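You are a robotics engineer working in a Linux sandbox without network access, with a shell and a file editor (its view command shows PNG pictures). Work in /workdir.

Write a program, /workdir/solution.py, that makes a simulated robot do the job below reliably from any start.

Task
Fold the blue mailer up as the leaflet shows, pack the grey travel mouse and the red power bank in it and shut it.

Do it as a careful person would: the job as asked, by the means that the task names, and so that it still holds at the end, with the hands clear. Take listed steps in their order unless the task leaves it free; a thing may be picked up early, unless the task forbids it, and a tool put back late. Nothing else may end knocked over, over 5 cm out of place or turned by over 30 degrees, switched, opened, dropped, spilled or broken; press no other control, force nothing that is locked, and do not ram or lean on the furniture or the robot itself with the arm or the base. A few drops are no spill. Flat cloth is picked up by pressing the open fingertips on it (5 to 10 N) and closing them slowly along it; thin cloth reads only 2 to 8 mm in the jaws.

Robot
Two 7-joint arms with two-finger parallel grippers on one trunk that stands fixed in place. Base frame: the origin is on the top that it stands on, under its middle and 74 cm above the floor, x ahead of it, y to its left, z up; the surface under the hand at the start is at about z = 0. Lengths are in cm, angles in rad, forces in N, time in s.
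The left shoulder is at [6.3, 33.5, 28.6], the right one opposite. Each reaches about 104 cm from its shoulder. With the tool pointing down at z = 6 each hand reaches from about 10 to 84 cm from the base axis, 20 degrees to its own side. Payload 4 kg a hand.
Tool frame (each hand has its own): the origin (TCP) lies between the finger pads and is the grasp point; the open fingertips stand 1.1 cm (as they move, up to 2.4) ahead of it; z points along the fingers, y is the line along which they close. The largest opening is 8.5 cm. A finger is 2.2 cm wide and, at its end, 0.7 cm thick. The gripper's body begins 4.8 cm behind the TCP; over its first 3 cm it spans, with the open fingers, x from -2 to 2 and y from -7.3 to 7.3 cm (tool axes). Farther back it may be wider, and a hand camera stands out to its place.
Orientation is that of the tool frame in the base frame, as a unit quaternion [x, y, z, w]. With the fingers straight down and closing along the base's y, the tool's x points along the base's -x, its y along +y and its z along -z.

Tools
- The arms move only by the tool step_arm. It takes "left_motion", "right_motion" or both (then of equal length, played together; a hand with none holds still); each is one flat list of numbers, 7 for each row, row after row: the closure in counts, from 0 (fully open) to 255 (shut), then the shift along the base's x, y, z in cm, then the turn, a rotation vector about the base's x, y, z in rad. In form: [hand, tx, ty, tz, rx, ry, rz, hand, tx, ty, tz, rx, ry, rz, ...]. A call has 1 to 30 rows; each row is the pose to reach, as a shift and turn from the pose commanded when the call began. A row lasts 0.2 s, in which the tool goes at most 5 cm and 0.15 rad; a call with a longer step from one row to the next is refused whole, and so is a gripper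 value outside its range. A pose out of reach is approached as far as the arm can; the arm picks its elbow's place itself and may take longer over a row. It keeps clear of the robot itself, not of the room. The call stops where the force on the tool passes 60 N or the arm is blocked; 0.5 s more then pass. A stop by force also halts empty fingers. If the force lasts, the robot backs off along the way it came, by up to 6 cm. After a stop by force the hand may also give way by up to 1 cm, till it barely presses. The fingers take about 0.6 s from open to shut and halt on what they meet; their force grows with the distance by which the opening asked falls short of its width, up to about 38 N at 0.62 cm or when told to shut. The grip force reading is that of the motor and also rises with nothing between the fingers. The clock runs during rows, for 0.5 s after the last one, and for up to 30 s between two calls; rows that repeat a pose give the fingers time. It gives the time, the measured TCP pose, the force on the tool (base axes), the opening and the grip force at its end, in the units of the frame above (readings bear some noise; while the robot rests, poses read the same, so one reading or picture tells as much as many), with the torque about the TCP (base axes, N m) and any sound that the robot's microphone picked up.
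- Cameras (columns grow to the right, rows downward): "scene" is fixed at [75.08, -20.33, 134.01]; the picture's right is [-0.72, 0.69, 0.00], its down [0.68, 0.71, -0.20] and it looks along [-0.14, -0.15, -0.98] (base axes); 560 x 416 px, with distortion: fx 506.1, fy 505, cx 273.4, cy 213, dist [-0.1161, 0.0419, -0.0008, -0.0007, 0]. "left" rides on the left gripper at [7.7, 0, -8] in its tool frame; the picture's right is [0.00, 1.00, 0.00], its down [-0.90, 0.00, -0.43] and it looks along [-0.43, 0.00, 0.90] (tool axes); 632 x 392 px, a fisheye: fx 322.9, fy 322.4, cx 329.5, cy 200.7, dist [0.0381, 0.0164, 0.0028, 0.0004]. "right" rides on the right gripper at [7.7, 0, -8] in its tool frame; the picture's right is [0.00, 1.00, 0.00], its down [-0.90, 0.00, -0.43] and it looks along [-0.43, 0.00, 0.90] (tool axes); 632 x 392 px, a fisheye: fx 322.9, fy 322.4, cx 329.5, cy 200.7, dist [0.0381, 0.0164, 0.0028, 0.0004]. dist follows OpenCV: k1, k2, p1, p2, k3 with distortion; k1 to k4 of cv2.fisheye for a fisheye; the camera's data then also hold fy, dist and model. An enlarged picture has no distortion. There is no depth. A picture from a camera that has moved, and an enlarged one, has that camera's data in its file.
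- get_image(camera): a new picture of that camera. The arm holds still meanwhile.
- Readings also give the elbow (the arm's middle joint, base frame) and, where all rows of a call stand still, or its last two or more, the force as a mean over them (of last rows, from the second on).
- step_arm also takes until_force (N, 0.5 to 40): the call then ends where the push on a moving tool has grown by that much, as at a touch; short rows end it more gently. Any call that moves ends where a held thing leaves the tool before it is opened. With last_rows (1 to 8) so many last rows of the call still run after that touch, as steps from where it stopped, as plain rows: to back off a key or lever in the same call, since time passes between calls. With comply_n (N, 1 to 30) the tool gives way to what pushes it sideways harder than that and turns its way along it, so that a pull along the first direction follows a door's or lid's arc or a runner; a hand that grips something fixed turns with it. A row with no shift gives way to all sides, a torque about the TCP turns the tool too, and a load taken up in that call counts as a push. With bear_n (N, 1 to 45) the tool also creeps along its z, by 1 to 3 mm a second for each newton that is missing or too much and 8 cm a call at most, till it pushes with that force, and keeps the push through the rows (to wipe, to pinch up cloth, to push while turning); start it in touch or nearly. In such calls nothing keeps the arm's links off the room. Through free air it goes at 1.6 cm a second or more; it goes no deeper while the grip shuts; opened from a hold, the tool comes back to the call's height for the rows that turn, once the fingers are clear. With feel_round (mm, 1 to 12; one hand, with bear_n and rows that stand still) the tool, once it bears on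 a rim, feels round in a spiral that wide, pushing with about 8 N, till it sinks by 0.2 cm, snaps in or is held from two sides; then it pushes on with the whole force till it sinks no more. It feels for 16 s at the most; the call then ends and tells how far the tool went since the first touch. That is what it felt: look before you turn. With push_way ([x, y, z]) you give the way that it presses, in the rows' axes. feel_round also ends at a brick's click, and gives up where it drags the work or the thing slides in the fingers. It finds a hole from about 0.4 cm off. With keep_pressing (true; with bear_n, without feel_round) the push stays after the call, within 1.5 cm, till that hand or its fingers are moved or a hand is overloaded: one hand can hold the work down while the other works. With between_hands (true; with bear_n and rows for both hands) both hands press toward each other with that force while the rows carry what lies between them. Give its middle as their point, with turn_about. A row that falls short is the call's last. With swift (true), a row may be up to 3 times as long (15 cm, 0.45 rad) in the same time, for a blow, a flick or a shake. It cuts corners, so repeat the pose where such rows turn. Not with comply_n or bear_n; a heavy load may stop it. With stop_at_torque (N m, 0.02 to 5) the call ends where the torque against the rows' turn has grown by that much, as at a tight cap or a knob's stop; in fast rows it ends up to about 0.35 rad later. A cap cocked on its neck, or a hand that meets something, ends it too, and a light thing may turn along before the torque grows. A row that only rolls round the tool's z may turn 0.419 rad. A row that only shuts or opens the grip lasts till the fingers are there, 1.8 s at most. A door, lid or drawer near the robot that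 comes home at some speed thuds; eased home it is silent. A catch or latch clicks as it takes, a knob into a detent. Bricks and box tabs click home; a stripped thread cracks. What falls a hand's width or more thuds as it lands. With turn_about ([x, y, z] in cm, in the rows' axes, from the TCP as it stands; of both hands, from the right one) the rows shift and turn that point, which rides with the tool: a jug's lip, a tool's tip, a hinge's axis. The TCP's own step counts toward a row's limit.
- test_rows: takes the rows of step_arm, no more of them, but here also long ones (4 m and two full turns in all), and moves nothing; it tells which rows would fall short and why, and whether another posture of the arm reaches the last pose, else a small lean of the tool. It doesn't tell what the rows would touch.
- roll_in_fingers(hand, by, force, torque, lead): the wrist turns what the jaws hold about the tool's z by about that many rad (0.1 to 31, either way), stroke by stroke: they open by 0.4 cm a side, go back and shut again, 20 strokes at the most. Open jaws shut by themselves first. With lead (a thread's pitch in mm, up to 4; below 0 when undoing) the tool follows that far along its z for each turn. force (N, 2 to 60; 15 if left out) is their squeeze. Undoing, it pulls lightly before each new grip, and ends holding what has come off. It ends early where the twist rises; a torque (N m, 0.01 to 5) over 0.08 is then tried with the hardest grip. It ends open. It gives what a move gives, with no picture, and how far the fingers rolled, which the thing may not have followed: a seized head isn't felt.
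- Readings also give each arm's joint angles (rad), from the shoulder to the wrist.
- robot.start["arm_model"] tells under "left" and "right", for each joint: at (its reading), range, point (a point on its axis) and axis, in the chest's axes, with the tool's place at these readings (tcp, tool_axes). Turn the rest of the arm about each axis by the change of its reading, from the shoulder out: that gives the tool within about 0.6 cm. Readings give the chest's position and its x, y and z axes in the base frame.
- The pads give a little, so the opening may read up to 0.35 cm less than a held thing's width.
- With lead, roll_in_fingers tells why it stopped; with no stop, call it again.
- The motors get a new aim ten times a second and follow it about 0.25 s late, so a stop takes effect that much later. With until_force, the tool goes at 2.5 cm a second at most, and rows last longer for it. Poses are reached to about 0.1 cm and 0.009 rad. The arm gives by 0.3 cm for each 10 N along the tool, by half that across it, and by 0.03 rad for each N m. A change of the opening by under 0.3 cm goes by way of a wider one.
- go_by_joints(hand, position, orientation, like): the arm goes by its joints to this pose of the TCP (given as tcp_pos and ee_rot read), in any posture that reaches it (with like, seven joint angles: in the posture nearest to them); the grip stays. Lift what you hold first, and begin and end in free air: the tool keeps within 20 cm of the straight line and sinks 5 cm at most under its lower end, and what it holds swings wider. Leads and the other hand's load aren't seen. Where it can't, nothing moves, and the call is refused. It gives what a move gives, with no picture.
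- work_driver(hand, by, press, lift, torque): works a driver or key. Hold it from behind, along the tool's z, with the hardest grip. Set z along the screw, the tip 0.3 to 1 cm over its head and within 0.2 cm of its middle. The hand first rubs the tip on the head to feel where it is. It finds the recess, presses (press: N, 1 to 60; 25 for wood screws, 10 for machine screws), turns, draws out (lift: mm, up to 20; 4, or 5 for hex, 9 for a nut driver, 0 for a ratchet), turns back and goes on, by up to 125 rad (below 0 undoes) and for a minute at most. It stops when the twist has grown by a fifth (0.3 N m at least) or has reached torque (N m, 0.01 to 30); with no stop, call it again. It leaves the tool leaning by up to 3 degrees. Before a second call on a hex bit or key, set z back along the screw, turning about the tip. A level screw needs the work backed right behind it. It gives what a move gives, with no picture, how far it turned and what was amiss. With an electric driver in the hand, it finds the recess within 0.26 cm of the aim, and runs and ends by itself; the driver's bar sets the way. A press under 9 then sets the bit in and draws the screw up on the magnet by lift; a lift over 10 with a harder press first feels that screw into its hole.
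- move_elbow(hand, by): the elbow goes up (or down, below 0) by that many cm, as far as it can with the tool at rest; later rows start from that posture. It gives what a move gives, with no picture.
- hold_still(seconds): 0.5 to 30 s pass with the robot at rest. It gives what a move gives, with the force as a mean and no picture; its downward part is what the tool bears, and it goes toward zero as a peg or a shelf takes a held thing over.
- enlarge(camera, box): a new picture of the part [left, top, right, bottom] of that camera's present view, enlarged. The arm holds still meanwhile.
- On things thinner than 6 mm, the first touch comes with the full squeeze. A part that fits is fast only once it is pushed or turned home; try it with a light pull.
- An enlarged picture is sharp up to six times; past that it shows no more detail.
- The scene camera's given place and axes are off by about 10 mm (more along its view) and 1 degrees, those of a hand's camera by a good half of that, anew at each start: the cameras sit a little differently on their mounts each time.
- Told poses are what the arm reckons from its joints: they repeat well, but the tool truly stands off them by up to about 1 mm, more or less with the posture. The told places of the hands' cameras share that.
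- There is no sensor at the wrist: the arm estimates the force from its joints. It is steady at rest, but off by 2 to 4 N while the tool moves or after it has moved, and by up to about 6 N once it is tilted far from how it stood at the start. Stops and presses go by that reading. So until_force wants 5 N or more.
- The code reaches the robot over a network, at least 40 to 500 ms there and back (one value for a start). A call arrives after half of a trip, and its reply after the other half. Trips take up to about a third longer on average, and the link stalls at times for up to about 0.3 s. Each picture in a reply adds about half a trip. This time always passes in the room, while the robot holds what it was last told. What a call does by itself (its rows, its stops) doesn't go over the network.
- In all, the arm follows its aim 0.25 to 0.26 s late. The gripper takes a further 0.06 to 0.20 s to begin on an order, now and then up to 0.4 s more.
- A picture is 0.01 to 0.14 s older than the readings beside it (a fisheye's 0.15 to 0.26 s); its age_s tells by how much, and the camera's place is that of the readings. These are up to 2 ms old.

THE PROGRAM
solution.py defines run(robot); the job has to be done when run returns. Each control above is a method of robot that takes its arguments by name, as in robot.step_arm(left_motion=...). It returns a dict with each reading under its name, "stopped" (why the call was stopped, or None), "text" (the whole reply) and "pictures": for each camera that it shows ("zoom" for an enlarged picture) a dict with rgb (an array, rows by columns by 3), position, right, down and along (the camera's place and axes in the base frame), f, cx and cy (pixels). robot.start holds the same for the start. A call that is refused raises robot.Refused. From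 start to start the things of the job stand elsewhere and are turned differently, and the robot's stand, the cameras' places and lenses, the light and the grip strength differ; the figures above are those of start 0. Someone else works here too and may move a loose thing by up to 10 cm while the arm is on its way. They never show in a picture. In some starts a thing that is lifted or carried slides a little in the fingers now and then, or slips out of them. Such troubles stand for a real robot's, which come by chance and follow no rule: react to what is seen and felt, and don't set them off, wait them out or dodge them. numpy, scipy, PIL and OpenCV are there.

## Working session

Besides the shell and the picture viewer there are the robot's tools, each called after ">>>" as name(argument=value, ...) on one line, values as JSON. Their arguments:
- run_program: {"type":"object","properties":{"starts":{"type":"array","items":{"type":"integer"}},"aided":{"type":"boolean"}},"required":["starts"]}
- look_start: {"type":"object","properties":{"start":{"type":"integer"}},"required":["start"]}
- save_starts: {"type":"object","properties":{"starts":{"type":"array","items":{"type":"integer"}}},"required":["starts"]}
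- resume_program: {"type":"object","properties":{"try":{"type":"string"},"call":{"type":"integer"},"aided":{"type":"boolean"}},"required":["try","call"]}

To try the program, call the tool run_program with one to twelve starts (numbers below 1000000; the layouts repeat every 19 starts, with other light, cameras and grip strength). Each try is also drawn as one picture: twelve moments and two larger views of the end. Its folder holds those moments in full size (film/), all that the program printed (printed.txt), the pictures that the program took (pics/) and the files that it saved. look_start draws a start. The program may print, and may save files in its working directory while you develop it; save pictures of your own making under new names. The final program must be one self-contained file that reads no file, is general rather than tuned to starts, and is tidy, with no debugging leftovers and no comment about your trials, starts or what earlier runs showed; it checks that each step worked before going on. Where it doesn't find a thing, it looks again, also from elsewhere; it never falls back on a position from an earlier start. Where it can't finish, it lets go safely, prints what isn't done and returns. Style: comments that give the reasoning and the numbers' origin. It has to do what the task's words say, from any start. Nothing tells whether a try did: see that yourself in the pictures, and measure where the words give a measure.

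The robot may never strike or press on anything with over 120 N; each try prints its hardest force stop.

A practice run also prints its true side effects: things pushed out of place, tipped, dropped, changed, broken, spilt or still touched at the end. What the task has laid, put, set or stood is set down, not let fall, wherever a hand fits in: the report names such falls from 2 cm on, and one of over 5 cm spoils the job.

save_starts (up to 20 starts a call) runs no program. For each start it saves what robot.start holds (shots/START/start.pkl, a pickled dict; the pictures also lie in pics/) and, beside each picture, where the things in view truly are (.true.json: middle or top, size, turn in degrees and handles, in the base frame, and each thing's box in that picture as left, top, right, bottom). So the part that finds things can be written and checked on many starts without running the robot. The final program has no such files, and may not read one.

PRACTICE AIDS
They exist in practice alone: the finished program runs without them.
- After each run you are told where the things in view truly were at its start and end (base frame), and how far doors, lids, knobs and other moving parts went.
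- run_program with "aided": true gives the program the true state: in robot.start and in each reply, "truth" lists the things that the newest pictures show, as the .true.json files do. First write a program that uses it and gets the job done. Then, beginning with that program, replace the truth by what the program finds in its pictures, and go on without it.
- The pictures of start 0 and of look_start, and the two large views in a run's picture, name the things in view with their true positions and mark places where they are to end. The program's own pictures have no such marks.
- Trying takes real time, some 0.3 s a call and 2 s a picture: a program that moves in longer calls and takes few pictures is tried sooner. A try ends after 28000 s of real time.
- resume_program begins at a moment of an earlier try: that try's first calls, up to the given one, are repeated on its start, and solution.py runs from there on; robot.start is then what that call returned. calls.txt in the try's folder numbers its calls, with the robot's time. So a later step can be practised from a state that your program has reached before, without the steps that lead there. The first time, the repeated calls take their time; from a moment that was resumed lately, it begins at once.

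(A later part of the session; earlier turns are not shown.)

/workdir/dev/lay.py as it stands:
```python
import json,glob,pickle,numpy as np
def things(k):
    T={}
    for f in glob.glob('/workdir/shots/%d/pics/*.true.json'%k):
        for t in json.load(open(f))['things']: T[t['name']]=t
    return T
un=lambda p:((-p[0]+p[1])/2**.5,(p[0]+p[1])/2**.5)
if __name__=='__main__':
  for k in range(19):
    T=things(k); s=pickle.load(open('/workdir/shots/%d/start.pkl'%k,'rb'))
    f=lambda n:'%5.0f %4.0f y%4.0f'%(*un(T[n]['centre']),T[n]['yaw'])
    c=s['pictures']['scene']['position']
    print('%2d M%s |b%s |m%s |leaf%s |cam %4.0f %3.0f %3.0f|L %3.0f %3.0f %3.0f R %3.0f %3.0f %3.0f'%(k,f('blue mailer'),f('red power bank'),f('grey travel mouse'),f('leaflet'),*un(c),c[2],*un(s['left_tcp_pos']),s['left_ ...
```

```bash
cd /workdir; awk '/rolling the inner wall at the right/{f=1} f' runs/058_start3/log.txt | head -64 | cut -c1-220
```

```text
STEP call 115 t263 elbow -17: rolling the inner wall at the right hand
  116 press_ears:12  |L 9.8,-0.0,6.9 F-1,-0,1 g6.8 s18 r55
  117 press_ears:13 bw=69 fw=73 |L 9.7,-0.2,6.3 F-0,-1,7 g6.9 s17 r56
  118 press_ears:14 bw=90 row=34 fw=91 |L 9.7,-0.1,4.7 F-2,-1,11 g2.0 s22 r47
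  119 press_ears:16 rfe=88 row=28 |L 9.6,-0.0,4.5 F0,0,20 g2.1 s22 r47
  120 press_ears:19  |L 9.6,0.4,4.2 F1,0,20 g2.9 s24 r42
LOOK 123 [[85, 66], [25, 19], [155, 142]] 0.4s err -0.19,0.19 y0.3 rbe 91/86 rfe 95/88 lbe 87/83 lfe 93/81
  124 press_ears:19 row=31 rbe=86 |L 9.6,0.3,4.2 F2,-1,21 g3.4 s26 r37
LOOK 127 [[96, 77], [24, 20], [160, 144]] 0.3s err -0.19,0.22 y0.3 rfe 95/88 row 13/31 lbe 87/83 lfe 93/81
  128 press_ears:19 bw=83 |L 9.6,0.8,4.6 F4,2,25 g3.9 s28 r31
LOOK 131 [[138, 114], [27, 23], [161, 151]] 0.4s err -0.20,0.27 y0.2 rfe 95/88 row 16/31 lbe 87/83 lfe 93/81
  132 roll_wall:22 low=38 M0.2,-0.3,0.2 y-0 t0 |R -26.0,0.0,1.2 F-2,-0,0 g0.0 s9 r27
  133 roll_wall:23 lbe=88 low=83 lfe=89 M0.2,-0.3,0.2 y-0 t0 |R -10.8,0.0,8.3 F-3,-1,-2 g0.0 s1 r25
  134 roll_wall:31 low=90 lwt=12 liw=10 M0.2,-0.3,0.2 y-0 t0 |R -9.4,0.0,7.4 F-5,-1,2 g3.1 s3 r30
  135 roll_wall:31 lwt=68 liw=16 M0.2,-0.3,0.2 y-0 t0 |R -8.2,-0.0,5.3 F-2,-0,2 g4.9 s6 r42
  136 roll_wall:31 liw=87 M0.2,-0.3,0.2 y-0 t0 |R -8.6,-0.0,2.6 F0,-1,1 g2.9 s16 r32
  137 roll_wall:38 liw=111 M0.2,-0.3,0.2 y-0 t0 |R -9.4,-0.0,1.3 F1,-1,0 g0.9 s16 r31
  138 roll_wall:42  M0.2,-0.3,0.2 y-0 t0 |R -9.4,-0.2,0.7 F4,5,33 g0.9 s15 r31
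  139 roll_wall:45  M0.0,-0.2,0.5 y-0 t2 |R -9.5,0.0,1.4 F3,-5,-4 g1.0 s16 r31
  140 roll_wall:46  M0.0,-0.2,0.5 y-0 t2 |L 9.6,0.7,4.7 F-2,0,15 g4.0 s28 r30
  141 roll_wall:47  |R -9.6,-0.1,0.6 F-3,5,35 g0.9 s15 r31
  142 roll_wall:48 low=85 lwt=42 liw=72 M-0.1,-0.1,1.1 y-0 t6 |R -8.8,0.0,8.0 F-3,-2,-0 g2.5 s16 r34
LOOK 145 [[46, 11], [30, 14], [58, 42]] 1.2s err 0.84,0.35 y-1.1 rbe 108/86 rfe 95/87 row 16/31 lwt -4/42 liw 60/72
  146 roll_wall:54 low=90 lwt=38 liw=126 M-0.6,-0.3,0.6 y+0 t3 |R -9.8,-0.0,7.1 F-5,-2,0 g0.9 s17 r33
  147 roll_wall:55 lwt=41 M-0.3,-0.3,0.2 y+0 t0 |R -9.8,-0.0,6.2 F-5,1,9 g0.9 s16 r33
  148 roll_wall:56 low=52 lwt=31 liw=72 M-1.2,-0.4,2.0 y+1 t11 |R -13.0,-2.9,16.1 F1,-1,0 g2.5 s16 r47
  149 roll_wall:57 rfe=84 rbe=82 lfe=81 M-1.3,-0.1,0.2 y+0 t0 |L 10.2,0.3,15.4 F1,0,2 g1.9 s22 r32
  150 settle:2 lbe=83 M-1.3,-0.1,0.2 y+0 t0 |L 19.0,-3.0,22.0 F2,1,-1 g4.0 s11 r48 |R -19.0,-3.0,22.0 F-2,-2,-1 g4.0 s16 r26
LOOK 153 [[200, 191], [187, 172], [164, 136]] 0.7s err -0.25,-0.04 y-0.4 fw 73/92 bw 76/82 rbe 108/82 rfe 95/84 lbe 90/83 lfe 93/81 lwt 63/32 liw 94/72
STEP call 153 t322 elbow -14: rolling the inner wall at the right hand
  154 press_ears:12 bw=76 fw=72 |L 9.8,-0.0,6.7 F0,-2,1 g5.2 s18 r53
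  155 press_ears:13 bw=79 fw=77 |L 9.7,-0.1,5.9 F1,-1,7 g5.3 s18 r54
  156 press_ears:14 bw=92 row=6 fw=86 |L 9.7,-0.0,4.7 F0,0,10 g2.0 s23 r46
  157 press_ears:16 row=0 |L 9.8,-0.0,4.6 F3,1,21 g2.0 s23 r46
  158 press_ears:19 fw=90 |L 9.7,0.5,4.4 F2,2,14 g2.8 s24 r41
LOOK 161 [[103, 95], [31, 27], [130, 116]] 0.7s err -0.34,0.17 y-0.5 rbe 85/80 rfe 95/85 lbe 90/83 lfe 93/81 lwt 52/32 liw 47/72
  162 press_ears:19 row=3 M0.2,-0.5,0.2 y+1 t1 |L 9.7,0.4,4.1 F0,-2,21 g3.5 s26 r36
LOOK 165 [[120, 105], [28, 21], [130, 108]] 0.7s err -0.11,0.28 y-0.5 rfe 95/85 lbe 90/83 lfe 93/81 lwt 55/32 liw 46/72
  166 press_ears:19 bw=84 M-0.1,-0.5,0.3 y+0 t1 |L 9.5,0.7,4.5 F-2,-2,22 g4.0 s28 r30
LOOK 169 [[147, 105], [31, 26], [146, 132]] 0.5s err 0.07,0.22 y-0.9 rbe 86/81 rfe 95/85 lbe 90/83 lfe 93/81 lwt 62/32 liw 45/72
  170 roll_wall:26 low=48 M-0.1,-0.2,0.3 y+1 t1 |R -25.0,-0.0,5.0 F-2,-1,-1 g0.0 s12 r10
  171 roll_wall:27 lbe=88 low=82 lfe=89 M0.0,-0.2,0.3 y+1 t1 |R -8.5,0.0,8.3 F-5,1,-4 g8.1 s8 r33
  172 roll_wall:31 low=86 |R -8.3,-0.0,5.1 F-3,-2,2 g4.9 s12 r41
    >> stopped in row 10 (right hand): the held thing left the tool; the commanded pose is now the measured one
  174 roll_wall:31 low=89 row=12 lwt=46 liw=108 |R -8.6,0.0,2.6 F-4,-3,2 g2.9 s20 r32
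  175 roll_wall:38 lwt=57 liw=122 |R -9.6,-0.0,1.3 F-3,-2,1 g0.9 s20 r31
  176 roll_wall:42 lwt=60 liw=119 |R -9.6,-0.2,0.6 F-2,4,32 g0.9 s19 r31
  177 roll_wall:45  M0.0,-0.0,0.6 y-0 t3 |R -9.5,0.0,1.3 F0,-0,-6 g1.0 s20 r31
  178 roll_wall:46  M0.0,-0.1,0.6 y-0 t3 |L 9.8,1.2,4.5 F0,-2,15 g4.0 s28 r29
  179 roll_wall:47 rbe=78 |R -9.5,-0.1,0.5 F-2,6,31 g0.9 s18 r31
  180 roll_wall:48 low=86 row=9 lwt=40 liw=76 M-0.1,-0.0,1.1 y-0 t6 |R -8.6,-0.0,7.9 F-1,-1,-1 g2.5 s20 r34
LOOK 183 [[42, 30], [31, 17], [66, 48]] 1.0s err 0.88,0.32 y-1.0 rbe 103/79 rfe 95/84 row 1/9 low 81/86 lwt 70/40 liw 80/76
  184 roll_wall:54 low=90 row=12 liw=126 M-0.6,-0.1,0.7 y+0 t3 |R -9.8,-0.0,7.1 F-7,-2,1 g0.9 s20 r33
  185 roll_wall:55 rfe=87 rbe=82 lwt=47 M-0.3,-0.2,0.2 y+0 t0 |R -9.8,-0.0,6.0 F-9,1,6 g0.9 s20 r32
  186 roll_wall:56 lwt=40 liw=86 M-0.8,-0.1,1.5 y+0 t8 |R -12.9,-3.0,15.9 F1,-1,2 g2.5 s18 r46
  187 roll_wall:57 lbe=83 low=52 rfe=82 rbe=77 liw=74 lfe=81 M-1.1,0.1,0.2 y-1 t0 |L 10.2,0.5,15.4 F0,-1,1 g1.8 s23 r30
  188 settle:2  M-1.1,0.1,0.2 y-1 t0 |L 19.0,-3.0,22.0 F1,1,-0 g4.0 s12 r52 |R -18.9,-3.0,22.0 F-2,-2,-0 g4.0 s19 r25
LOOK 191 [[190, 178], [195, 150], [156, 120]] 0.5s err -0.15,0.04 y0.0 fw 72/92 bw 76/84 rbe 96/77 rfe 95/82 row 1/14 lbe 92/83 lfe 91/81 lwt 69/38 liw 96/74
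STEP call 191 t381 elbow -16: raising the outer wall at the left hand
  192 raise_flap:3  |L 26.0,0.1,1.2 F2,2,-1 g0.0 s48 r30
  193 pinch_front:7 bw=75 fw=72 M0.3,0.1,0.2 y-0 t0 |R -3.4,-6.9,3.4 F-0,-1,-1 g0.3 s8 r44
  194 raise_flap:5 fw=68 M0.1,-0.0,1.5 y-0 t7 |R -3.8,-6.9,4.7 F-1,-2,-1 g0.3 s6 r40
  195 raise_flap:6  M0.2,-0.0,1.5 y-0 t7 |L 20.8,0.0,1.2 F2,-0,0 g0.0 s50 r32
  196 raise_flap:7 bw=72 row=18 fw=71 |R -3.4,-6.9,3.2 F-2,-2,6 g0.3 s7 r43
```

```bash
cd /workdir; cat > dev/st.py <<'E'
import sys, cv2, numpy as np
run=sys.argv[1]; ims=[cv2.imread('runs/%s/snap_%03d.png'%(run,int(n))) for n in sys.argv[2:]]
cv2.imwrite('pics/s.png', np.vstack([i[90:] if 0 else i for i in ims if i is not None]))
E
python3 dev/st.py 058_start8 36 38 39 43; for s in 0 10 12 15 5; do echo == $s; awk '/folding the back wall/{f=1} f' runs/058_start$s/log.txt | sed -n 3,9p | cut -c1-120; done
```

```text
== 0
  35 carry:2 fw=36 M0.0,-0.2,7.4 y-0 t10 |L 3.5,-9.0,7.9 F-2,-1,-0 g0.3 s60 r39
  36 carry:5  M0.1,-0.2,7.4 y-0 t8 |L 3.5,-9.0,8.0 F0,-0,-0 g0.3 s60 r42
  37 fold_back:12 fw=32 M-0.0,-0.2,7.2 y-0 t7 |R -12.0,25.5,10.0 F1,-1,-0 g0.0 s18 r11
  38 fold_back:13  M-0.0,-0.2,7.0 y-0 t5 |R -5.0,25.5,5.7 F-0,-2,-2 g0.0 s12 r11
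  39 fold_back:14 bw=4 l=3 fw=104 M0.0,0.0,1.3 y-0 t11 |L 3.4,-5.6,3.6 F1,-1,3 g0.3 s8 r39
  40 release_front:1 fw=74 M0.7,1.3,1.5 y+1 t12 |L 6.9,-5.2,14.3 F-1,0,-1 g4.0 s6 r36
  41 fold_back:21  M0.6,1.2,1.4 y+1 t12 |L 14.7,1.4,5.1 F-2,0,-1 g6.0 s18 r5
== 10
  34 carry:2 fw=36 M-0.0,-0.3,7.5 y+1 t9 |L 3.5,-9.0,8.2 F-0,2,-2 g0.3 s34 r49
  35 carry:5  M0.1,-0.3,7.3 y-0 t8 |L 3.5,-9.1,8.0 F-0,-0,-1 g0.3 s34 r53
  36 fold_back:12 fw=33 M0.0,-0.3,7.1 y-0 t6 |R -12.1,25.5,10.0 F-0,-3,0 g0.0 s17 r11
  37 fold_back:13  M0.0,-0.3,7.0 y-0 t5 |R -5.1,25.6,5.7 F-2,-3,-2 g0.0 s15 r10
  38 fold_back:14 bw=4 l=3 fw=105 M0.1,-0.2,1.3 y-0 t10 |L 3.5,-5.7,3.5 F-1,0,-0 g0.3 s12 r38
  39 release_front:1 fw=73 M0.7,1.3,1.4 y+1 t12 |L 7.0,-5.2,14.4 F-0,2,-1 g4.0 s-1 r35
  40 fold_back:21  M0.7,1.3,1.4 y+1 t12 |L 14.7,1.3,5.0 F0,1,-1 g6.0 s36 r5
== 12
  36 carry:2 fw=37 M0.2,0.0,7.4 y-0 t8 |L 3.5,-8.9,8.2 F-1,-2,4 g0.3 s60 r41
  37 carry:5  M0.0,-0.1,7.3 y+0 t7 |L 3.5,-9.0,8.2 F1,-2,4 g0.3 s60 r43
  38 fold_back:12 fw=34 M0.0,-0.1,7.1 y+0 t5 |R -11.9,25.5,9.9 F-3,2,6 g0.0 s17 r12
  39 fold_back:13  M0.0,-0.1,6.9 y+0 t4 |R -4.9,25.5,5.6 F-4,2,3 g0.0 s15 r11
  40 fold_back:14 bw=4 l=3 fw=107 M-0.1,-0.0,1.3 y+0 t11 |L 3.4,-5.5,3.6 F-0,0,6 g0.3 s5 r38
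  41 release_front:1 fw=75 M0.7,1.4,1.5 y+1 t12 |L 7.0,-4.9,14.3 F0,1,4 g4.0 s3 r35
  42 fold_back:21  M0.7,1.3,1.4 y+1 t12 |L 14.7,1.3,5.0 F1,-2,6 g6.0 s18 r5
== 15
  35 carry:2 fw=38 M0.0,-0.1,7.5 y-0 t9 |L 3.5,-8.9,8.3 F1,0,-1 g0.3 s63 r42
  36 carry:5  M0.0,-0.2,7.2 y+0 t7 |L 3.6,-9.0,8.2 F2,-2,0 g0.3 s63 r42
  37 fold_back:12 fw=34 M-0.0,-0.0,7.0 y+0 t5 |R -12.1,25.4,9.9 F-6,-1,0 g0.0 s12 r13
  38 fold_back:13  M-0.0,-0.0,6.9 y+0 t4 |R -5.0,25.5,5.7 F-4,-0,-2 g0.0 s10 r12
  39 fold_back:14 bw=4 l=3 fw=107 M-0.1,0.0,1.3 y-1 t10 |L 3.5,-5.4,3.7 F2,-1,2 g0.3 s4 r38
  40 release_front:1 fw=74 M0.8,1.4,1.4 y+1 t12 |L 7.0,-4.9,14.4 F1,-1,-0 g4.0 s4 r36
  41 fold_back:21  M0.7,1.3,1.4 y+1 t12 |L 14.8,1.4,5.1 F1,-0,-0 g6.0 s16 r6
== 5
  33 carry:2 fw=36 M0.2,-0.3,7.4 y+0 t9 |L 3.6,-9.2,8.0 F-3,2,-1 g0.3 s33 r48
  34 carry:5  M0.1,-0.3,7.3 y-0 t8 |L 3.6,-9.2,8.1 F-2,1,1 g0.3 s32 r52
  35 fold_back:12 fw=32 M0.1,-0.3,7.1 y-0 t5 |R -12.0,25.6,10.0 F-1,2,2 g0.0 s17 r11
  36 fold_back:13  M0.1,-0.3,6.9 y-0 t4 |R -5.0,25.5,5.7 F-2,4,2 g0.0 s15 r10
  37 fold_back:14 bw=4 l=3 fw=105 M0.1,0.0,1.3 y-0 t10 |L 3.6,-5.8,3.5 F-2,1,-0 g0.3 s13 r39
  38 release_front:1 fw=73 M0.8,1.4,1.5 y+1 t12 |L 7.0,-5.3,14.4 F-2,2,0 g4.0 s-0 r36
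  39 fold_back:21  M0.7,1.3,1.5 y+1 t12 |L 14.7,1.2,5.1 F-2,1,2 g6.0 s40 r7
```

View /workdir/pics/s.png

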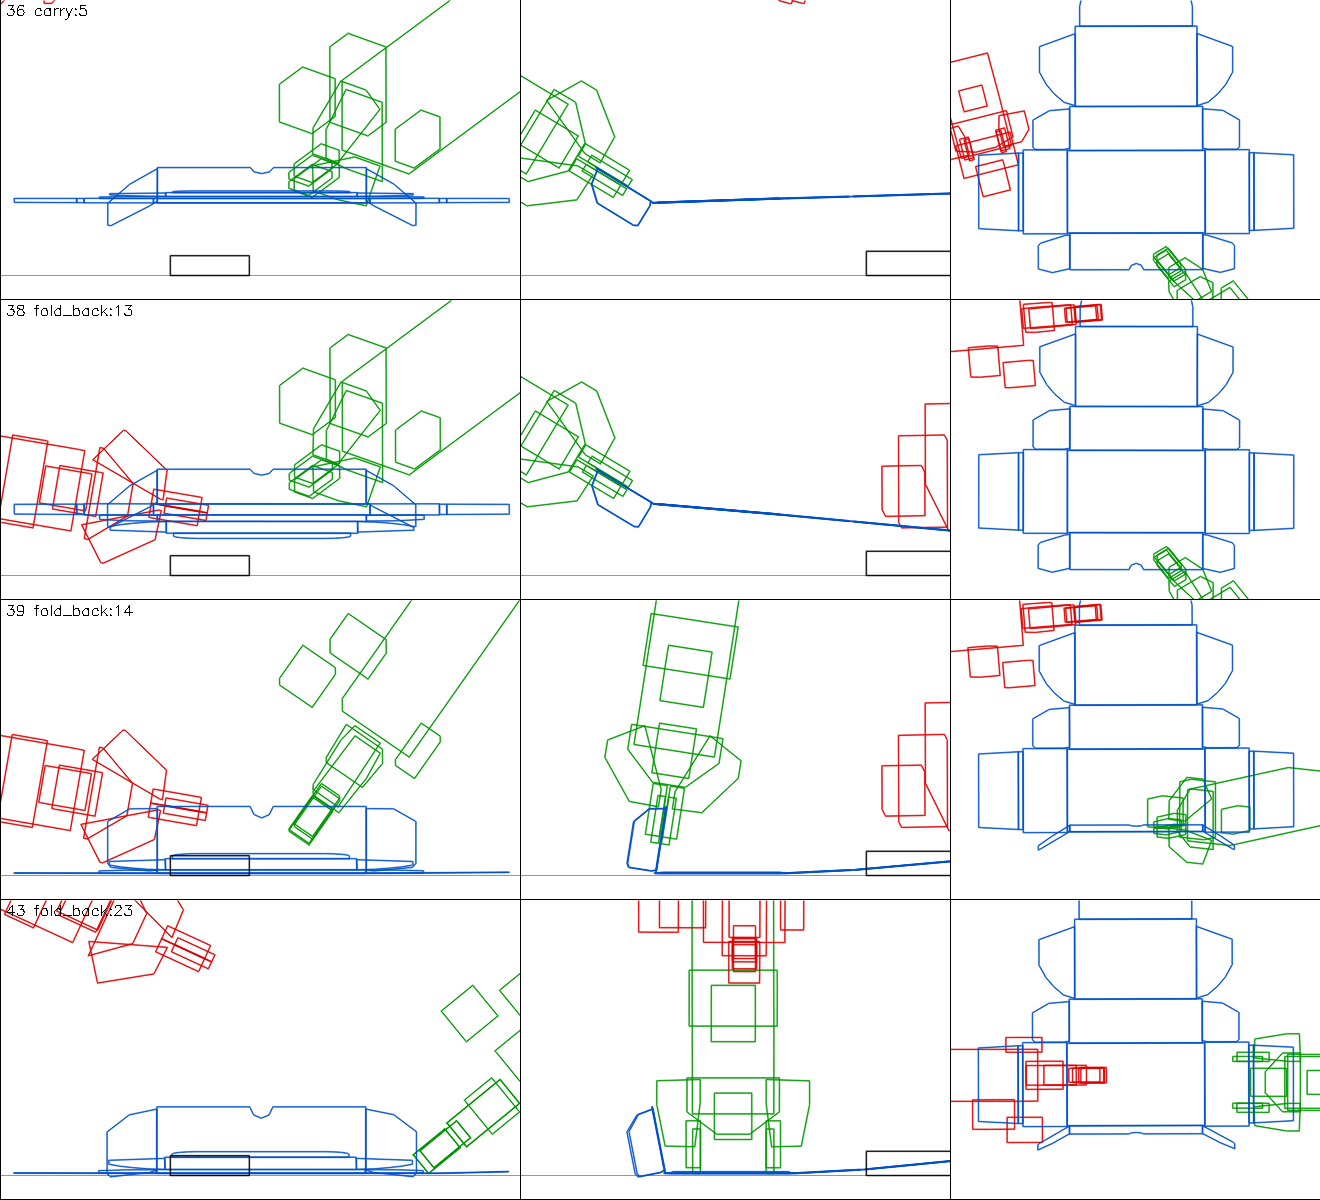

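```bash
cd /workdir; for s in 0 10 12 15 5; do echo == $s; awk '/rolling the inner wall at the right/{f=1} f' runs/058_start$s/log.txt | awk '/^STEP/{n++} n<2' | grep -v "roll_wall:22\|roll_wall:5[4-7]\|settle" | cut -c1-150; done
```

```text
== 0
STEP call 117 t252 elbow -18: rolling the inner wall at the right hand
  118 press_ears:12  M0.3,-0.0,0.2 y-1 t0 |L 9.8,-0.0,7.0 F-1,0,-1 g6.9 s18 r55
  119 press_ears:13 bw=72 fw=80 M0.3,-0.0,0.2 y-1 t0 |L 9.7,-0.1,5.9 F-1,-1,4 g7.1 s18 r57
  120 press_ears:14 bw=90 fw=89 row=30 M0.3,-0.0,0.2 y-1 t0 |L 9.8,0.0,4.5 F-0,0,6 g2.4 s23 r48
  121 press_ears:16  M0.3,-0.0,0.2 y-1 t0 |L 9.6,-0.2,4.4 F2,-1,18 g2.0 s23 r48
  122 press_ears:19  M0.3,-0.0,0.2 y-1 t0 |L 9.7,0.1,4.2 F2,-3,19 g2.8 s25 r44
LOOK 125 [[117, 116], [21, 18], [159, 152]] 0.6s err -0.27,0.12 y0.8 rbe 91/87 rfe 88/84 lbe 86/82 lfe 90/79 low 34/41
  126 press_ears:19 bw=86 row=19 M0.3,-0.1,0.2 y-1 t0 |L 9.6,0.5,4.3 F0,-1,22 g3.4 s27 r38
LOOK 129 [[131, 131], [20, 17], [161, 153]] 0.4s err -0.27,0.14 y0.8 rfe 88/84 row 11/19 lbe 86/82 lfe 90/79 low 34/41
  131 roll_wall:23 lbe=89 low=83 rfe=85 lfe=89 M0.3,-0.1,0.2 y-1 t0 |R -10.8,0.2,8.2 F1,-2,-0 g0.0 s0 r25
  132 roll_wall:31 low=90 lwt=13 liw=10 M0.3,-0.1,0.2 y-1 t0 |R -9.4,0.1,7.3 F-1,-1,2 g3.2 s2 r31
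  133 roll_wall:31 lwt=77 row=22 M0.3,-0.1,0.2 y-1 t0 |R -8.1,0.2,5.2 F1,1,2 g4.9 s5 r41
  134 roll_wall:31 lwt=98 liw=57 M0.3,-0.1,0.2 y-1 t0 |R -8.4,0.2,2.4 F3,1,-0 g2.9 s15 r29
  135 roll_wall:38 lwt=72 liw=108 |R -9.3,0.2,1.5 F5,4,8 g0.9 s15 r30
    >> heard: click, click
  136 roll_wall:42 lwt=82 liw=98 |R -9.3,0.0,0.5 F4,8,32 g0.9 s14 r29
  137 roll_wall:48  |R -8.7,0.3,8.0 F1,0,0 g2.5 s15 r32
    >> stopped in row 3 (left hand): the held thing left the tool; the commanded pose is now the measured one
LOOK 146 [[205, 193], [174, 161], [184, 141]] 0.5s err -0.34,0.19 y-0.4 fw 104/91 lbe 82/90 low 96/90
== 10
STEP call 115 t252 elbow -18: rolling the inner wall at the right hand
  116 press_ears:12  |L 9.9,-0.0,6.9 F-2,0,1 g6.6 s-2 r57
  117 press_ears:13 bw=70 fw=75 |L 9.7,-0.1,6.2 F-1,-1,6 g6.8 s-2 r59
  118 press_ears:14 bw=90 row=30 fw=88 |L 9.8,0.0,4.5 F-1,1,8 g2.1 s2 r48
  119 press_ears:16  |L 9.7,0.0,4.4 F3,2,21 g2.1 s2 r49
  120 press_ears:19  |L 9.7,0.2,4.3 F0,-2,20 g2.8 s4 r44
LOOK 123 [[127, 127], [20, 16], [156, 148]] 0.6s err -0.14,0.10 y0.1 lbe 95/88 lfe 86/79 low 36/41
  124 press_ears:19  |L 9.7,0.4,4.2 F2,-0,20 g3.4 s5 r38
LOOK 127 [[132, 132], [19, 15], [160, 152]] 0.5s err -0.18,0.10 y0.1 lbe 94/88 lfe 86/79 low 36/41
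  129 roll_wall:23 low=84 lfe=89 |R -10.7,0.1,8.2 F-0,-4,-0 g0.0 s1 r26
  130 roll_wall:31 low=90 lwt=16 liw=11 |R -9.3,0.1,7.3 F-2,-3,3 g3.2 s1 r32
  131 roll_wall:31 lwt=80 liw=9 |R -8.1,0.1,5.1 F1,-4,3 g4.8 s5 r40
  132 roll_wall:31 lwt=99 liw=53 |R -8.4,0.1,2.6 F2,-2,4 g2.9 s15 r30
  133 roll_wall:38 lwt=72 liw=108 |R -9.4,0.1,1.5 F4,-0,10 g0.9 s14 r29
    >> heard: click, click
  134 roll_wall:42 lwt=84 liw=96 |R -9.4,-0.1,0.5 F4,5,38 g0.9 s14 r29
  135 roll_wall:48 rbe=86 |R -8.7,0.1,8.0 F0,-2,-0 g2.5 s16 r32
LOOK 143 [[241, 236], [186, 161], [180, 157]] 0.5s err -0.14,0.13 y-0.3 rbe 89/84 lbe 94/90 lfe 85/90 lwt 80/88 liw 100/91
== 12
STEP call 117 t252 elbow -18: rolling the inner wall at the right hand
  118 press_ears:12  |L 9.8,0.0,6.9 F-0,1,1 g6.9 s17 r55
  119 press_ears:13 bw=67 fw=73 |L 9.7,-0.1,6.3 F-0,2,6 g7.0 s17 r56
  120 press_ears:14 bw=90 rwt=1 fw=86 row=28 |L 9.9,-0.0,4.5 F-1,3,6 g2.1 s22 r48
  121 press_ears:16  |L 9.8,0.0,4.4 F2,4,19 g2.2 s22 r48
  122 press_ears:19 row=31 |L 9.6,0.2,4.2 F4,2,24 g3.0 s24 r44
LOOK 125 [[119, 108], [26, 22], [158, 150]] 0.5s err -0.16,0.16 y-0.5 row 26/31 lfe 86/80
  126 press_ears:19 bw=87 fw=90 row=22 |L 9.6,0.5,4.2 F3,3,21 g3.6 s26 r39
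LOOK 129 [[118, 108], [22, 17], [158, 150]] 0.4s err -0.19,0.15 y-0.8 lfe 86/80 low 37/41
  131 roll_wall:23 lfe=89 lbe=89 low=84 |R -10.8,0.0,8.2 F-5,-1,3 g0.0 s-0 r26
  132 roll_wall:31 low=90 lwt=14 liw=11 |R -9.4,-0.0,7.3 F-8,-0,6 g3.2 s1 r31
  133 roll_wall:31 lwt=78 |R -8.2,0.0,5.2 F-3,-1,4 g4.9 s4 r41
  134 roll_wall:31 lwt=99 liw=54 rbe=87 |R -8.5,0.0,2.4 F1,-1,3 g2.9 s15 r30
  135 roll_wall:38 lwt=72 liw=108 |R -9.4,-0.0,1.5 F1,1,7 g0.9 s15 r30
    >> heard: click, click
  136 roll_wall:42 lwt=84 liw=97 |R -9.4,-0.2,0.9 F-1,9,45 g0.9 s14 r30
  137 roll_wall:48  |R -8.7,0.1,8.0 F-2,-1,-2 g2.5 s15 r32
    >> stopped in row 3 (left hand): the held thing left the tool; the commanded pose is now the measured one
LOOK 146 [[203, 197], [196, 181], [196, 134]] 0.3s err -0.33,0.19 y-0.6 rbe 91/84 lbe 82/90 lfe 81/90 low 95/90 lwt 91/85 liw 101/94
== 15
STEP call 117 t260 elbow -19: rolling the inner wall at the right hand
  118 press_ears:12  |L 9.8,-0.0,6.9 F-1,-1,1 g6.4 s15 r55
  119 press_ears:13 bw=69 |L 9.7,-0.1,6.2 F1,-2,6 g6.9 s15 r57
  120 press_ears:14 bw=91 fw=86 row=24 |L 9.8,-0.0,4.7 F1,-2,9 g1.3 s19 r47
  121 press_ears:16 rbe=87 row=30 |L 9.6,0.2,4.4 F2,-0,18 g2.1 s19 r48
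  122 press_ears:19  |L 9.7,0.3,4.2 F5,-1,21 g3.0 s21 r42
LOOK 125 [[100, 82], [21, 18], [155, 150]] 0.5s err 0.08,0.14 y-0.0 lbe 87/80
  126 press_ears:19 fw=90 row=25 |L 9.6,0.5,4.2 F4,-1,21 g3.5 s22 r36
LOOK 129 [[114, 97], [24, 16], [153, 148]] 0.8s err 0.08,0.17 y0.1 rbe 92/86 row 12/25 lbe 87/80 low 37/42
  131 roll_wall:23 lbe=89 low=86 lfe=89 |R -10.7,0.0,8.3 F-2,-2,1 g0.0 s-2 r30
  132 roll_wall:31 low=90 lwt=17 liw=11 |R -9.5,0.1,7.4 F-7,-3,2 g3.2 s-0 r35
  133 roll_wall:31 lwt=78 liw=9 |R -8.1,0.1,5.2 F-1,-3,-0 g4.8 s3 r38
    >> stopped in row 10 (right hand): the held thing left the tool; the commanded pose is now the measured one
  135 roll_wall:31 lwt=98 liw=56 |R -8.7,0.1,2.6 F-2,-2,-1 g2.8 s14 r30
  136 roll_wall:38 lwt=81 liw=88 |R -9.2,-0.1,1.7 F4,1,9 g1.9 s13 r30
  137 let_go:9 bw=83 rfe=77 fw=83 lwt=70 liw=110 M-0.1,-0.3,0.2 y-0 t0 |L 9.9,-2.9,18.3 F0,-2,-1 g5.5 s25 r8
  138 let_go:9  |R -9.7,-0.0,17.3 F-0,-1,-2 g2.9 s12 r40
LOOK 142 [[164, 145], [210, 189], [205, 132]] 0.6s err -0.08,0.21 y-0.7 rbe 91/86 rfe 84/77 lfe 81/90 lwt 37/70 liw 20/109
== 5
STEP call 115 t274 elbow -18: rolling the inner wall at the right hand
  116 press_ears:12  M0.3,-0.0,0.2 y+0 t0 |L 9.8,-0.0,6.9 F-2,1,2 g6.6 s2 r56
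  117 press_ears:13 bw=68 fw=74 M0.3,-0.0,0.2 y+0 t0 |L 9.7,-0.1,6.4 F-2,-0,8 g6.7 s2 r57
  118 press_ears:14 bw=92 fw=91 M0.3,-0.0,0.2 y+0 t0 |L 9.8,-0.1,4.4 F0,1,9 g2.2 s6 r47
  119 press_ears:16  M0.3,-0.0,0.2 y+0 t0 |L 9.7,-0.1,4.4 F2,2,20 g2.3 s6 r48
  120 press_ears:19 rfe=89 M0.3,-0.0,0.2 y+0 t0 |L 9.6,0.2,4.2 F1,0,20 g3.1 s7 r42
LOOK 123 [[119, 113], [19, 10], [156, 148]] 0.5s err -0.03,0.18 y0.6 rbe 95/90 row 12/42 lfe 86/81 low 37/41
  124 press_ears:19 bw=88 |L 9.3,0.2,4.3 F1,0,21 g3.5 s9 r37
LOOK 127 [[135, 128], [19, 11], [160, 149]] 0.3s err -0.20,0.21 y0.1 fw 97/92 rfe 85/90 row 13/42 lbe 88/84 lfe 86/81
  128 press_ears:19 bw=82 rbe=91 M0.2,-0.3,0.2 y-0 t0 |L 9.4,0.5,4.7 F-1,2,23 g4.0 s11 r30
LOOK 131 [[143, 139], [19, 13], [154, 143]] 1.3s err -0.26,0.15 y-0.6 fw 98/92 rbe 85/91 rfe 85/90 row 13/42 lbe 90/84 lfe 86/81
  133 roll_wall:23 lbe=88 low=83 lfe=89 M0.3,-0.2,0.2 y+1 t0 |R -10.8,0.0,8.2 F-5,1,4 g0.0 s-0 r27
  134 roll_wall:31 low=90 lwt=13 liw=10 M0.3,-0.2,0.2 y+1 t0 |R -9.5,-0.0,7.3 F-6,0,5 g3.1 s0 r32
  135 roll_wall:31 lwt=67 liw=21 M0.3,-0.2,0.2 y+1 t0 |R -8.3,-0.0,5.2 F-5,0,5 g4.9 s4 r41
  136 roll_wall:31 liw=89 M0.3,-0.2,0.2 y+1 t0 |R -8.5,0.0,2.6 F0,1,5 g2.9 s15 r31
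  137 roll_wall:38 liw=112 M0.3,-0.2,0.2 y+1 t0 |R -9.3,0.0,1.3 F4,0,2 g0.9 s14 r31
  138 roll_wall:42  M0.3,-0.2,0.2 y+1 t0 |R -9.3,-0.1,0.9 F5,10,45 g0.9 s14 r30
  139 roll_wall:45  M0.2,-0.0,0.4 y+1 t1 |R -9.3,-0.1,1.4 F8,-0,-2 g0.9 s15 r30
  140 roll_wall:46  M0.2,-0.0,0.4 y+1 t2 |L 9.7,0.8,4.8 F-4,-1,14 g4.0 s11 r29
  141 roll_wall:47 lwt=70 rbe=88 |R -9.4,-0.0,0.9 F4,11,45 g0.9 s14 r30
  142 roll_wall:48 low=85 lwt=48 row=38 liw=78 M0.1,-0.1,0.5 y+1 t2 |R -8.8,0.0,8.0 F0,-0,1 g2.5 s15 r33
LOOK 145 [[44, 41], [18, 10], [63, 54]] 0.4s err 0.15,0.26 y-1.0 fw 96/91 rbe 81/88 row 26/38 lwt 121/48 liw 81/76
LOOK 153 [[211, 179], [174, 117], [164, 123]] 1.3s err -0.25,-0.38 y-0.4 fw 76/92 bw 75/83 rbe 81/86 row 42/38 lbe 89/84 lwt 56/40 liw 92/62
```

```bash
cd /workdir; cat dev/t6.py; cat dev/lib.py | head -50; awk '/rolling the inner wall at the right/{n++} n>=2' runs/058_start15/log.txt | awk '/^STEP/{n++} n<2' | cut -c1-150; grep "^STEP\|^FIND" runs/058_start15/log.txt | tail -32 | cut -c1-150
```

```text
from lib import *
import os
from multiprocessing import Pool
cv2.setNumThreads(1)
def one(f):
    run=f.split('/')[-2]; n=int(f[-7:-4]); d,vs,e=load_look(run,n); T=true_state(d); rec=[]
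    _fit=e.outline.fit
    def fit(*a,**k):
        r=_fit(*a,**k); rec.append(r); return r
    e.outline.fit=fit
    g=e.read_mailer(vs,d['box'],d['fold'],*d['args']); out=' '.join('%s %.0f/%.0f'%(k,g[1][k],T[3+i]) for i,k in enumerate(CREASES) if abs(g[1][k]-T[3+i])>12).replace("'",'') if g else 'NONE'
    for st,t in rec[:0]:
        sh=e.outline.points(st); ins=tot=0
        for v in vs:
            m=(e.outline.silhouette(e.outline.pixels(v,*sh),v.blue.shape)>0)&(v.open>.5); ins+=(v.blue[m]>0).sum(); tot+=m.sum()
        er=np.abs(st-T)
        out+=' | fit %.2f in %.2f err %.1f %.1f a%.0f'%(t[:,1].sum()/t[:,0].sum(),ins/max(1,tot),np.hypot(*er[:2]),er[2],er[3:].max())
    t=rec[0][1]
    return run[4:],n,out,t[:,1].sum()/t[:,0].sum()
if __name__=='__main__':
    fs=sorted(f for a in sys.argv[1:] for f in glob.glob('/workdir/runs/%s/look_*.pkl'%a))
    for r in Pool(2).map(one,fs):
        if r[2]: print(*r[:3],'%.2f'%r[3])
import sys,glob,pickle,json,time
sys.path.insert(0,'/workdir/dev')
from lay import things,un
exec(''.join(open(f).read() for f in sorted(glob.glob('/workdir/src/*.py'))))
def views_of(s,cams=('scene','left','right')):
    arms={h:Arm(s,h) for h in ('left','right')}
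    balls=np.vstack([arms[h].balls(vec(*s[h+'_joint angles']),s[h+'_finger_gap']) for h in arms])
    return [View(c,s['pictures'][c],np.eye(3) if c=='scene' else Rotation.from_quat(s[c+'_ee_rot']).as_matrix(),balls) for c in cams]
def overlay(view,O,state,scale=1):
    im=view.picture['rgb'][...,::-1].copy(); im[view.open<.5]=im[view.open<.5]*.6+np.array([0,0,60])
    im=cv2.resize(im,None,fx=scale,fy=scale,interpolation=cv2.INTER_CUBIC)
    if state is not None:
        px=(O.pixels(view,*O.points(state))+.5)*scale-.5
        for sp in O.spans: cv2.polylines(im,[np.round(px[sp]*8).astype(np.int32)],True,(0,255,255),1,cv2.LINE_AA,3)
    return im
class FH:
    pass
def load_look(run,n):
    d=pickle.load(open('/workdir/runs/%s/look_%03d.pkl'%(run,n),'rb')); vs=[]
    for cam,pic,mount,png in d['views']:
        v=View(cam,{**pic,'rgb':cv2.imdecode(png,1)},mount,d['balls']); v.remount(d['fixes'][cam]); vs.append(v)
    e=Eyes.__new__(Eyes); e.outline=Outline(); e.fixes=d['fixes']; d['box']=Frame(*d['box'])
    return d,vs,e
def true_state(d):
    m,f=d['true']; return np.r_[m['centre'][:2],m['yaw'],[f.get(k,0) for k in CREASES]]
STEP call 142 t308 elbow -16: rolling the inner wall at the right hand
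  143 press_ears:12 rbe=84 |L 9.9,-0.0,6.2 F1,-1,0 g3.5 s19 r51
  144 press_ears:13  |L 9.8,-0.0,5.5 F1,-2,8 g3.5 s18 r52
  145 press_ears:14 bw=91 l=-1 fw=90 row=16 lwt=53 |L 9.7,-0.0,4.9 F1,-0,14 g1.8 s21 r46
  146 press_ears:16 row=14 |L 9.7,-0.0,4.8 F3,1,21 g1.9 s21 r46
  147 press_ears:19 fw=92 row=0 |L 9.7,0.4,4.3 F1,-1,15 g2.7 s23 r41
LOOK 150 [[77, 75], [21, 16], [138, 136]] 0.6s err 0.04,0.10 y-0.5 row 16/0 lfe 81/90 low 51/90 lwt 94/53 liw 22/109
  151 press_ears:19  |L 9.6,0.6,4.1 F2,-4,19 g3.5 s24 r36
LOOK 154 [[91, 87], [29, 22], [133, 131]] 0.6s err 0.03,0.09 y-0.5 lfe 81/90 low 51/90 lwt 95/53 liw 17/109
  155 press_ears:19 bw=86 M-0.2,-0.3,0.2 y+1 t1 |L 9.4,0.8,4.4 F0,-5,20 g3.8 s26 r30
LOOK 158 [[125, 119], [35, 24], [139, 123]] 0.6s err 0.13,0.14 y-0.8 rbe 89/85 lfe 81/90 low 50/90 lwt 94/53 liw 16/109
  159 roll_wall:26 low=49 liw=61 |R -25.0,0.1,4.7 F-4,-3,-1 g0.0 s16 r12
  160 roll_wall:27 low=72 M-0.1,-0.1,0.3 y+1 t1 |R -9.0,0.2,7.9 F-10,-2,-0 g8.2 s11 r34
  161 roll_wall:31 low=80 lwt=48 |R -8.6,0.1,4.9 F-6,-3,2 g4.9 s14 r37
  162 roll_wall:31 row=6 low=89 lwt=61 liw=94 |R -8.6,0.2,2.3 F-1,-1,3 g2.9 s23 r29
  163 roll_wall:38 lwt=70 liw=110 |R -9.6,0.2,1.0 F1,-2,1 g0.9 s22 r29
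  164 roll_wall:42  |R -9.6,0.1,0.3 F-1,6,38 g0.9 s22 r29
  165 roll_wall:45  M-0.1,-0.0,0.5 y-0 t2 |R -9.6,0.2,1.1 F4,-2,-5 g1.0 s23 r29
  166 roll_wall:46  M-0.1,-0.0,0.6 y-0 t2 |L 9.8,1.3,4.5 F-0,-5,12 g4.0 s26 r29
  167 roll_wall:47  |R -9.6,0.1,0.3 F-0,9,39 g0.9 s22 r29
  168 roll_wall:48  M-0.1,-0.0,0.3 y+1 t1 |R -8.9,0.2,7.6 F0,-2,-0 g2.5 s24 r32
LOOK 171 [[48, 40], [37, 26], [56, 46]] 1.7s err 0.20,0.26 y-0.9 rbe 96/81 rfe 82/77 lbe 84/90 lfe 80/90 llw 20/1 lwt 90/70 liw 80/108
  172 roll_wall:54  M-0.2,-0.3,0.2 y+1 t0 |R -9.7,0.1,6.8 F-2,-2,4 g0.0 s23 r31
  173 roll_wall:55 liw=107 M-0.2,-0.3,0.2 y+1 t0 |R -9.7,0.1,6.7 F-3,6,32 g0.0 s23 r31
  174 roll_wall:56  M-0.2,-0.3,0.2 y+1 t0 |R -13.0,-2.8,15.7 F-1,-1,-1 g2.5 s22 r44
  175 roll_wall:57 rbe=80 |L 10.1,0.6,15.7 F1,-1,0 g1.9 s21 r31
  176 settle:2  |L 19.0,-3.0,22.0 F1,1,1 g4.0 s11 r51 |R -19.1,-2.8,21.6 F-1,-2,0 g4.0 s22 r25
LOOK 179 [[183, 119], [196, 175], [178, 149]] 1.3s err -0.04,0.06 y-0.5 rfe 82/77 lbe 81/90 lwt 80/70 liw 100/108
STEP call 17 t31 elbow -16: folding the front wall
STEP call 33 t61 elbow -12: folding the back wall
STEP call 54 t112 elbow -12: turning the mailer to the arms
STEP call 63 t131 elbow -10: folding the ears at the right hand
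STEP call 77 t166 elbow -14: folding the ears at the left hand
STEP call 91 t201 elbow -13: raising the outer wall at the left hand
STEP call 104 t232 elbow -11: raising the outer wall at the right hand
STEP call 117 t260 elbow -19: rolling the inner wall at the right hand
STEP call 142 t308 elbow -16: rolling the inner wall at the right hand
STEP call 179 t365 elbow -15: raising the outer wall at the left hand
STEP call 192 t396 elbow -5: rolling the inner wall at the left hand
STEP call 210 t443 elbow -5: creasing the tuck flap
STEP call 220 t475 elbow -5: creasing the lid wing at the left hand
STEP call 231 t505 elbow -5: creasing the lid wing at the right hand
STEP call 243 t547 elbow -25: packing the grey travel mouse
FIND 246 grey travel mouse 0.2s 59.2,-65.1 y86 true 59.5,-65.3,1.1 y92 t0
FIND 250 grey travel mouse 0.1s None true 59.5,-65.3,1.1 y92 t0
STEP call 256 t571 elbow -31: packing the grey travel mouse
FIND 259 grey travel mouse 0.1s 59.1,-65.3 y92 true 59.5,-65.3,1.1 y92 t0
FIND 263 grey travel mouse 0.1s None true 59.5,-65.3,1.1 y92 t0
STEP call 269 t595 elbow -32: packing the grey travel mouse
FIND 272 grey travel mouse 0.2s 59.1,-65.0 y84 true 59.5,-65.3,1.1 y92 t0
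FIND 276 grey travel mouse 0.1s None true 59.5,-65.3,1.1 y92 t0
STEP call 282 t620 elbow -31: packing the grey travel mouse
FIND 285 grey travel mouse 0.2s 59.1,-65.3 y92 true 59.5,-65.3,1.1 y92 t0
FIND 289 grey travel mouse 0.1s None true 59.5,-65.3,1.1 y92 t0
STEP call 295 t644 elbow -32: packing the grey travel mouse
FIND 298 grey travel mouse 0.2s 59.1,-65.0 y84 true 59.5,-65.3,1.1 y92 t0
FIND 302 grey travel mouse 0.1s None true 59.5,-65.3,1.1 y92 t0
STEP call 308 t668 elbow -31: packing the grey travel mouse
FIND 311 grey travel mouse 0.2s 59.2,-65.3 y90 true 59.5,-65.3,1.1 y92 t0
FIND 315 grey travel mouse 0.1s None true 59.5,-65.3,1.1 y92 t0
```

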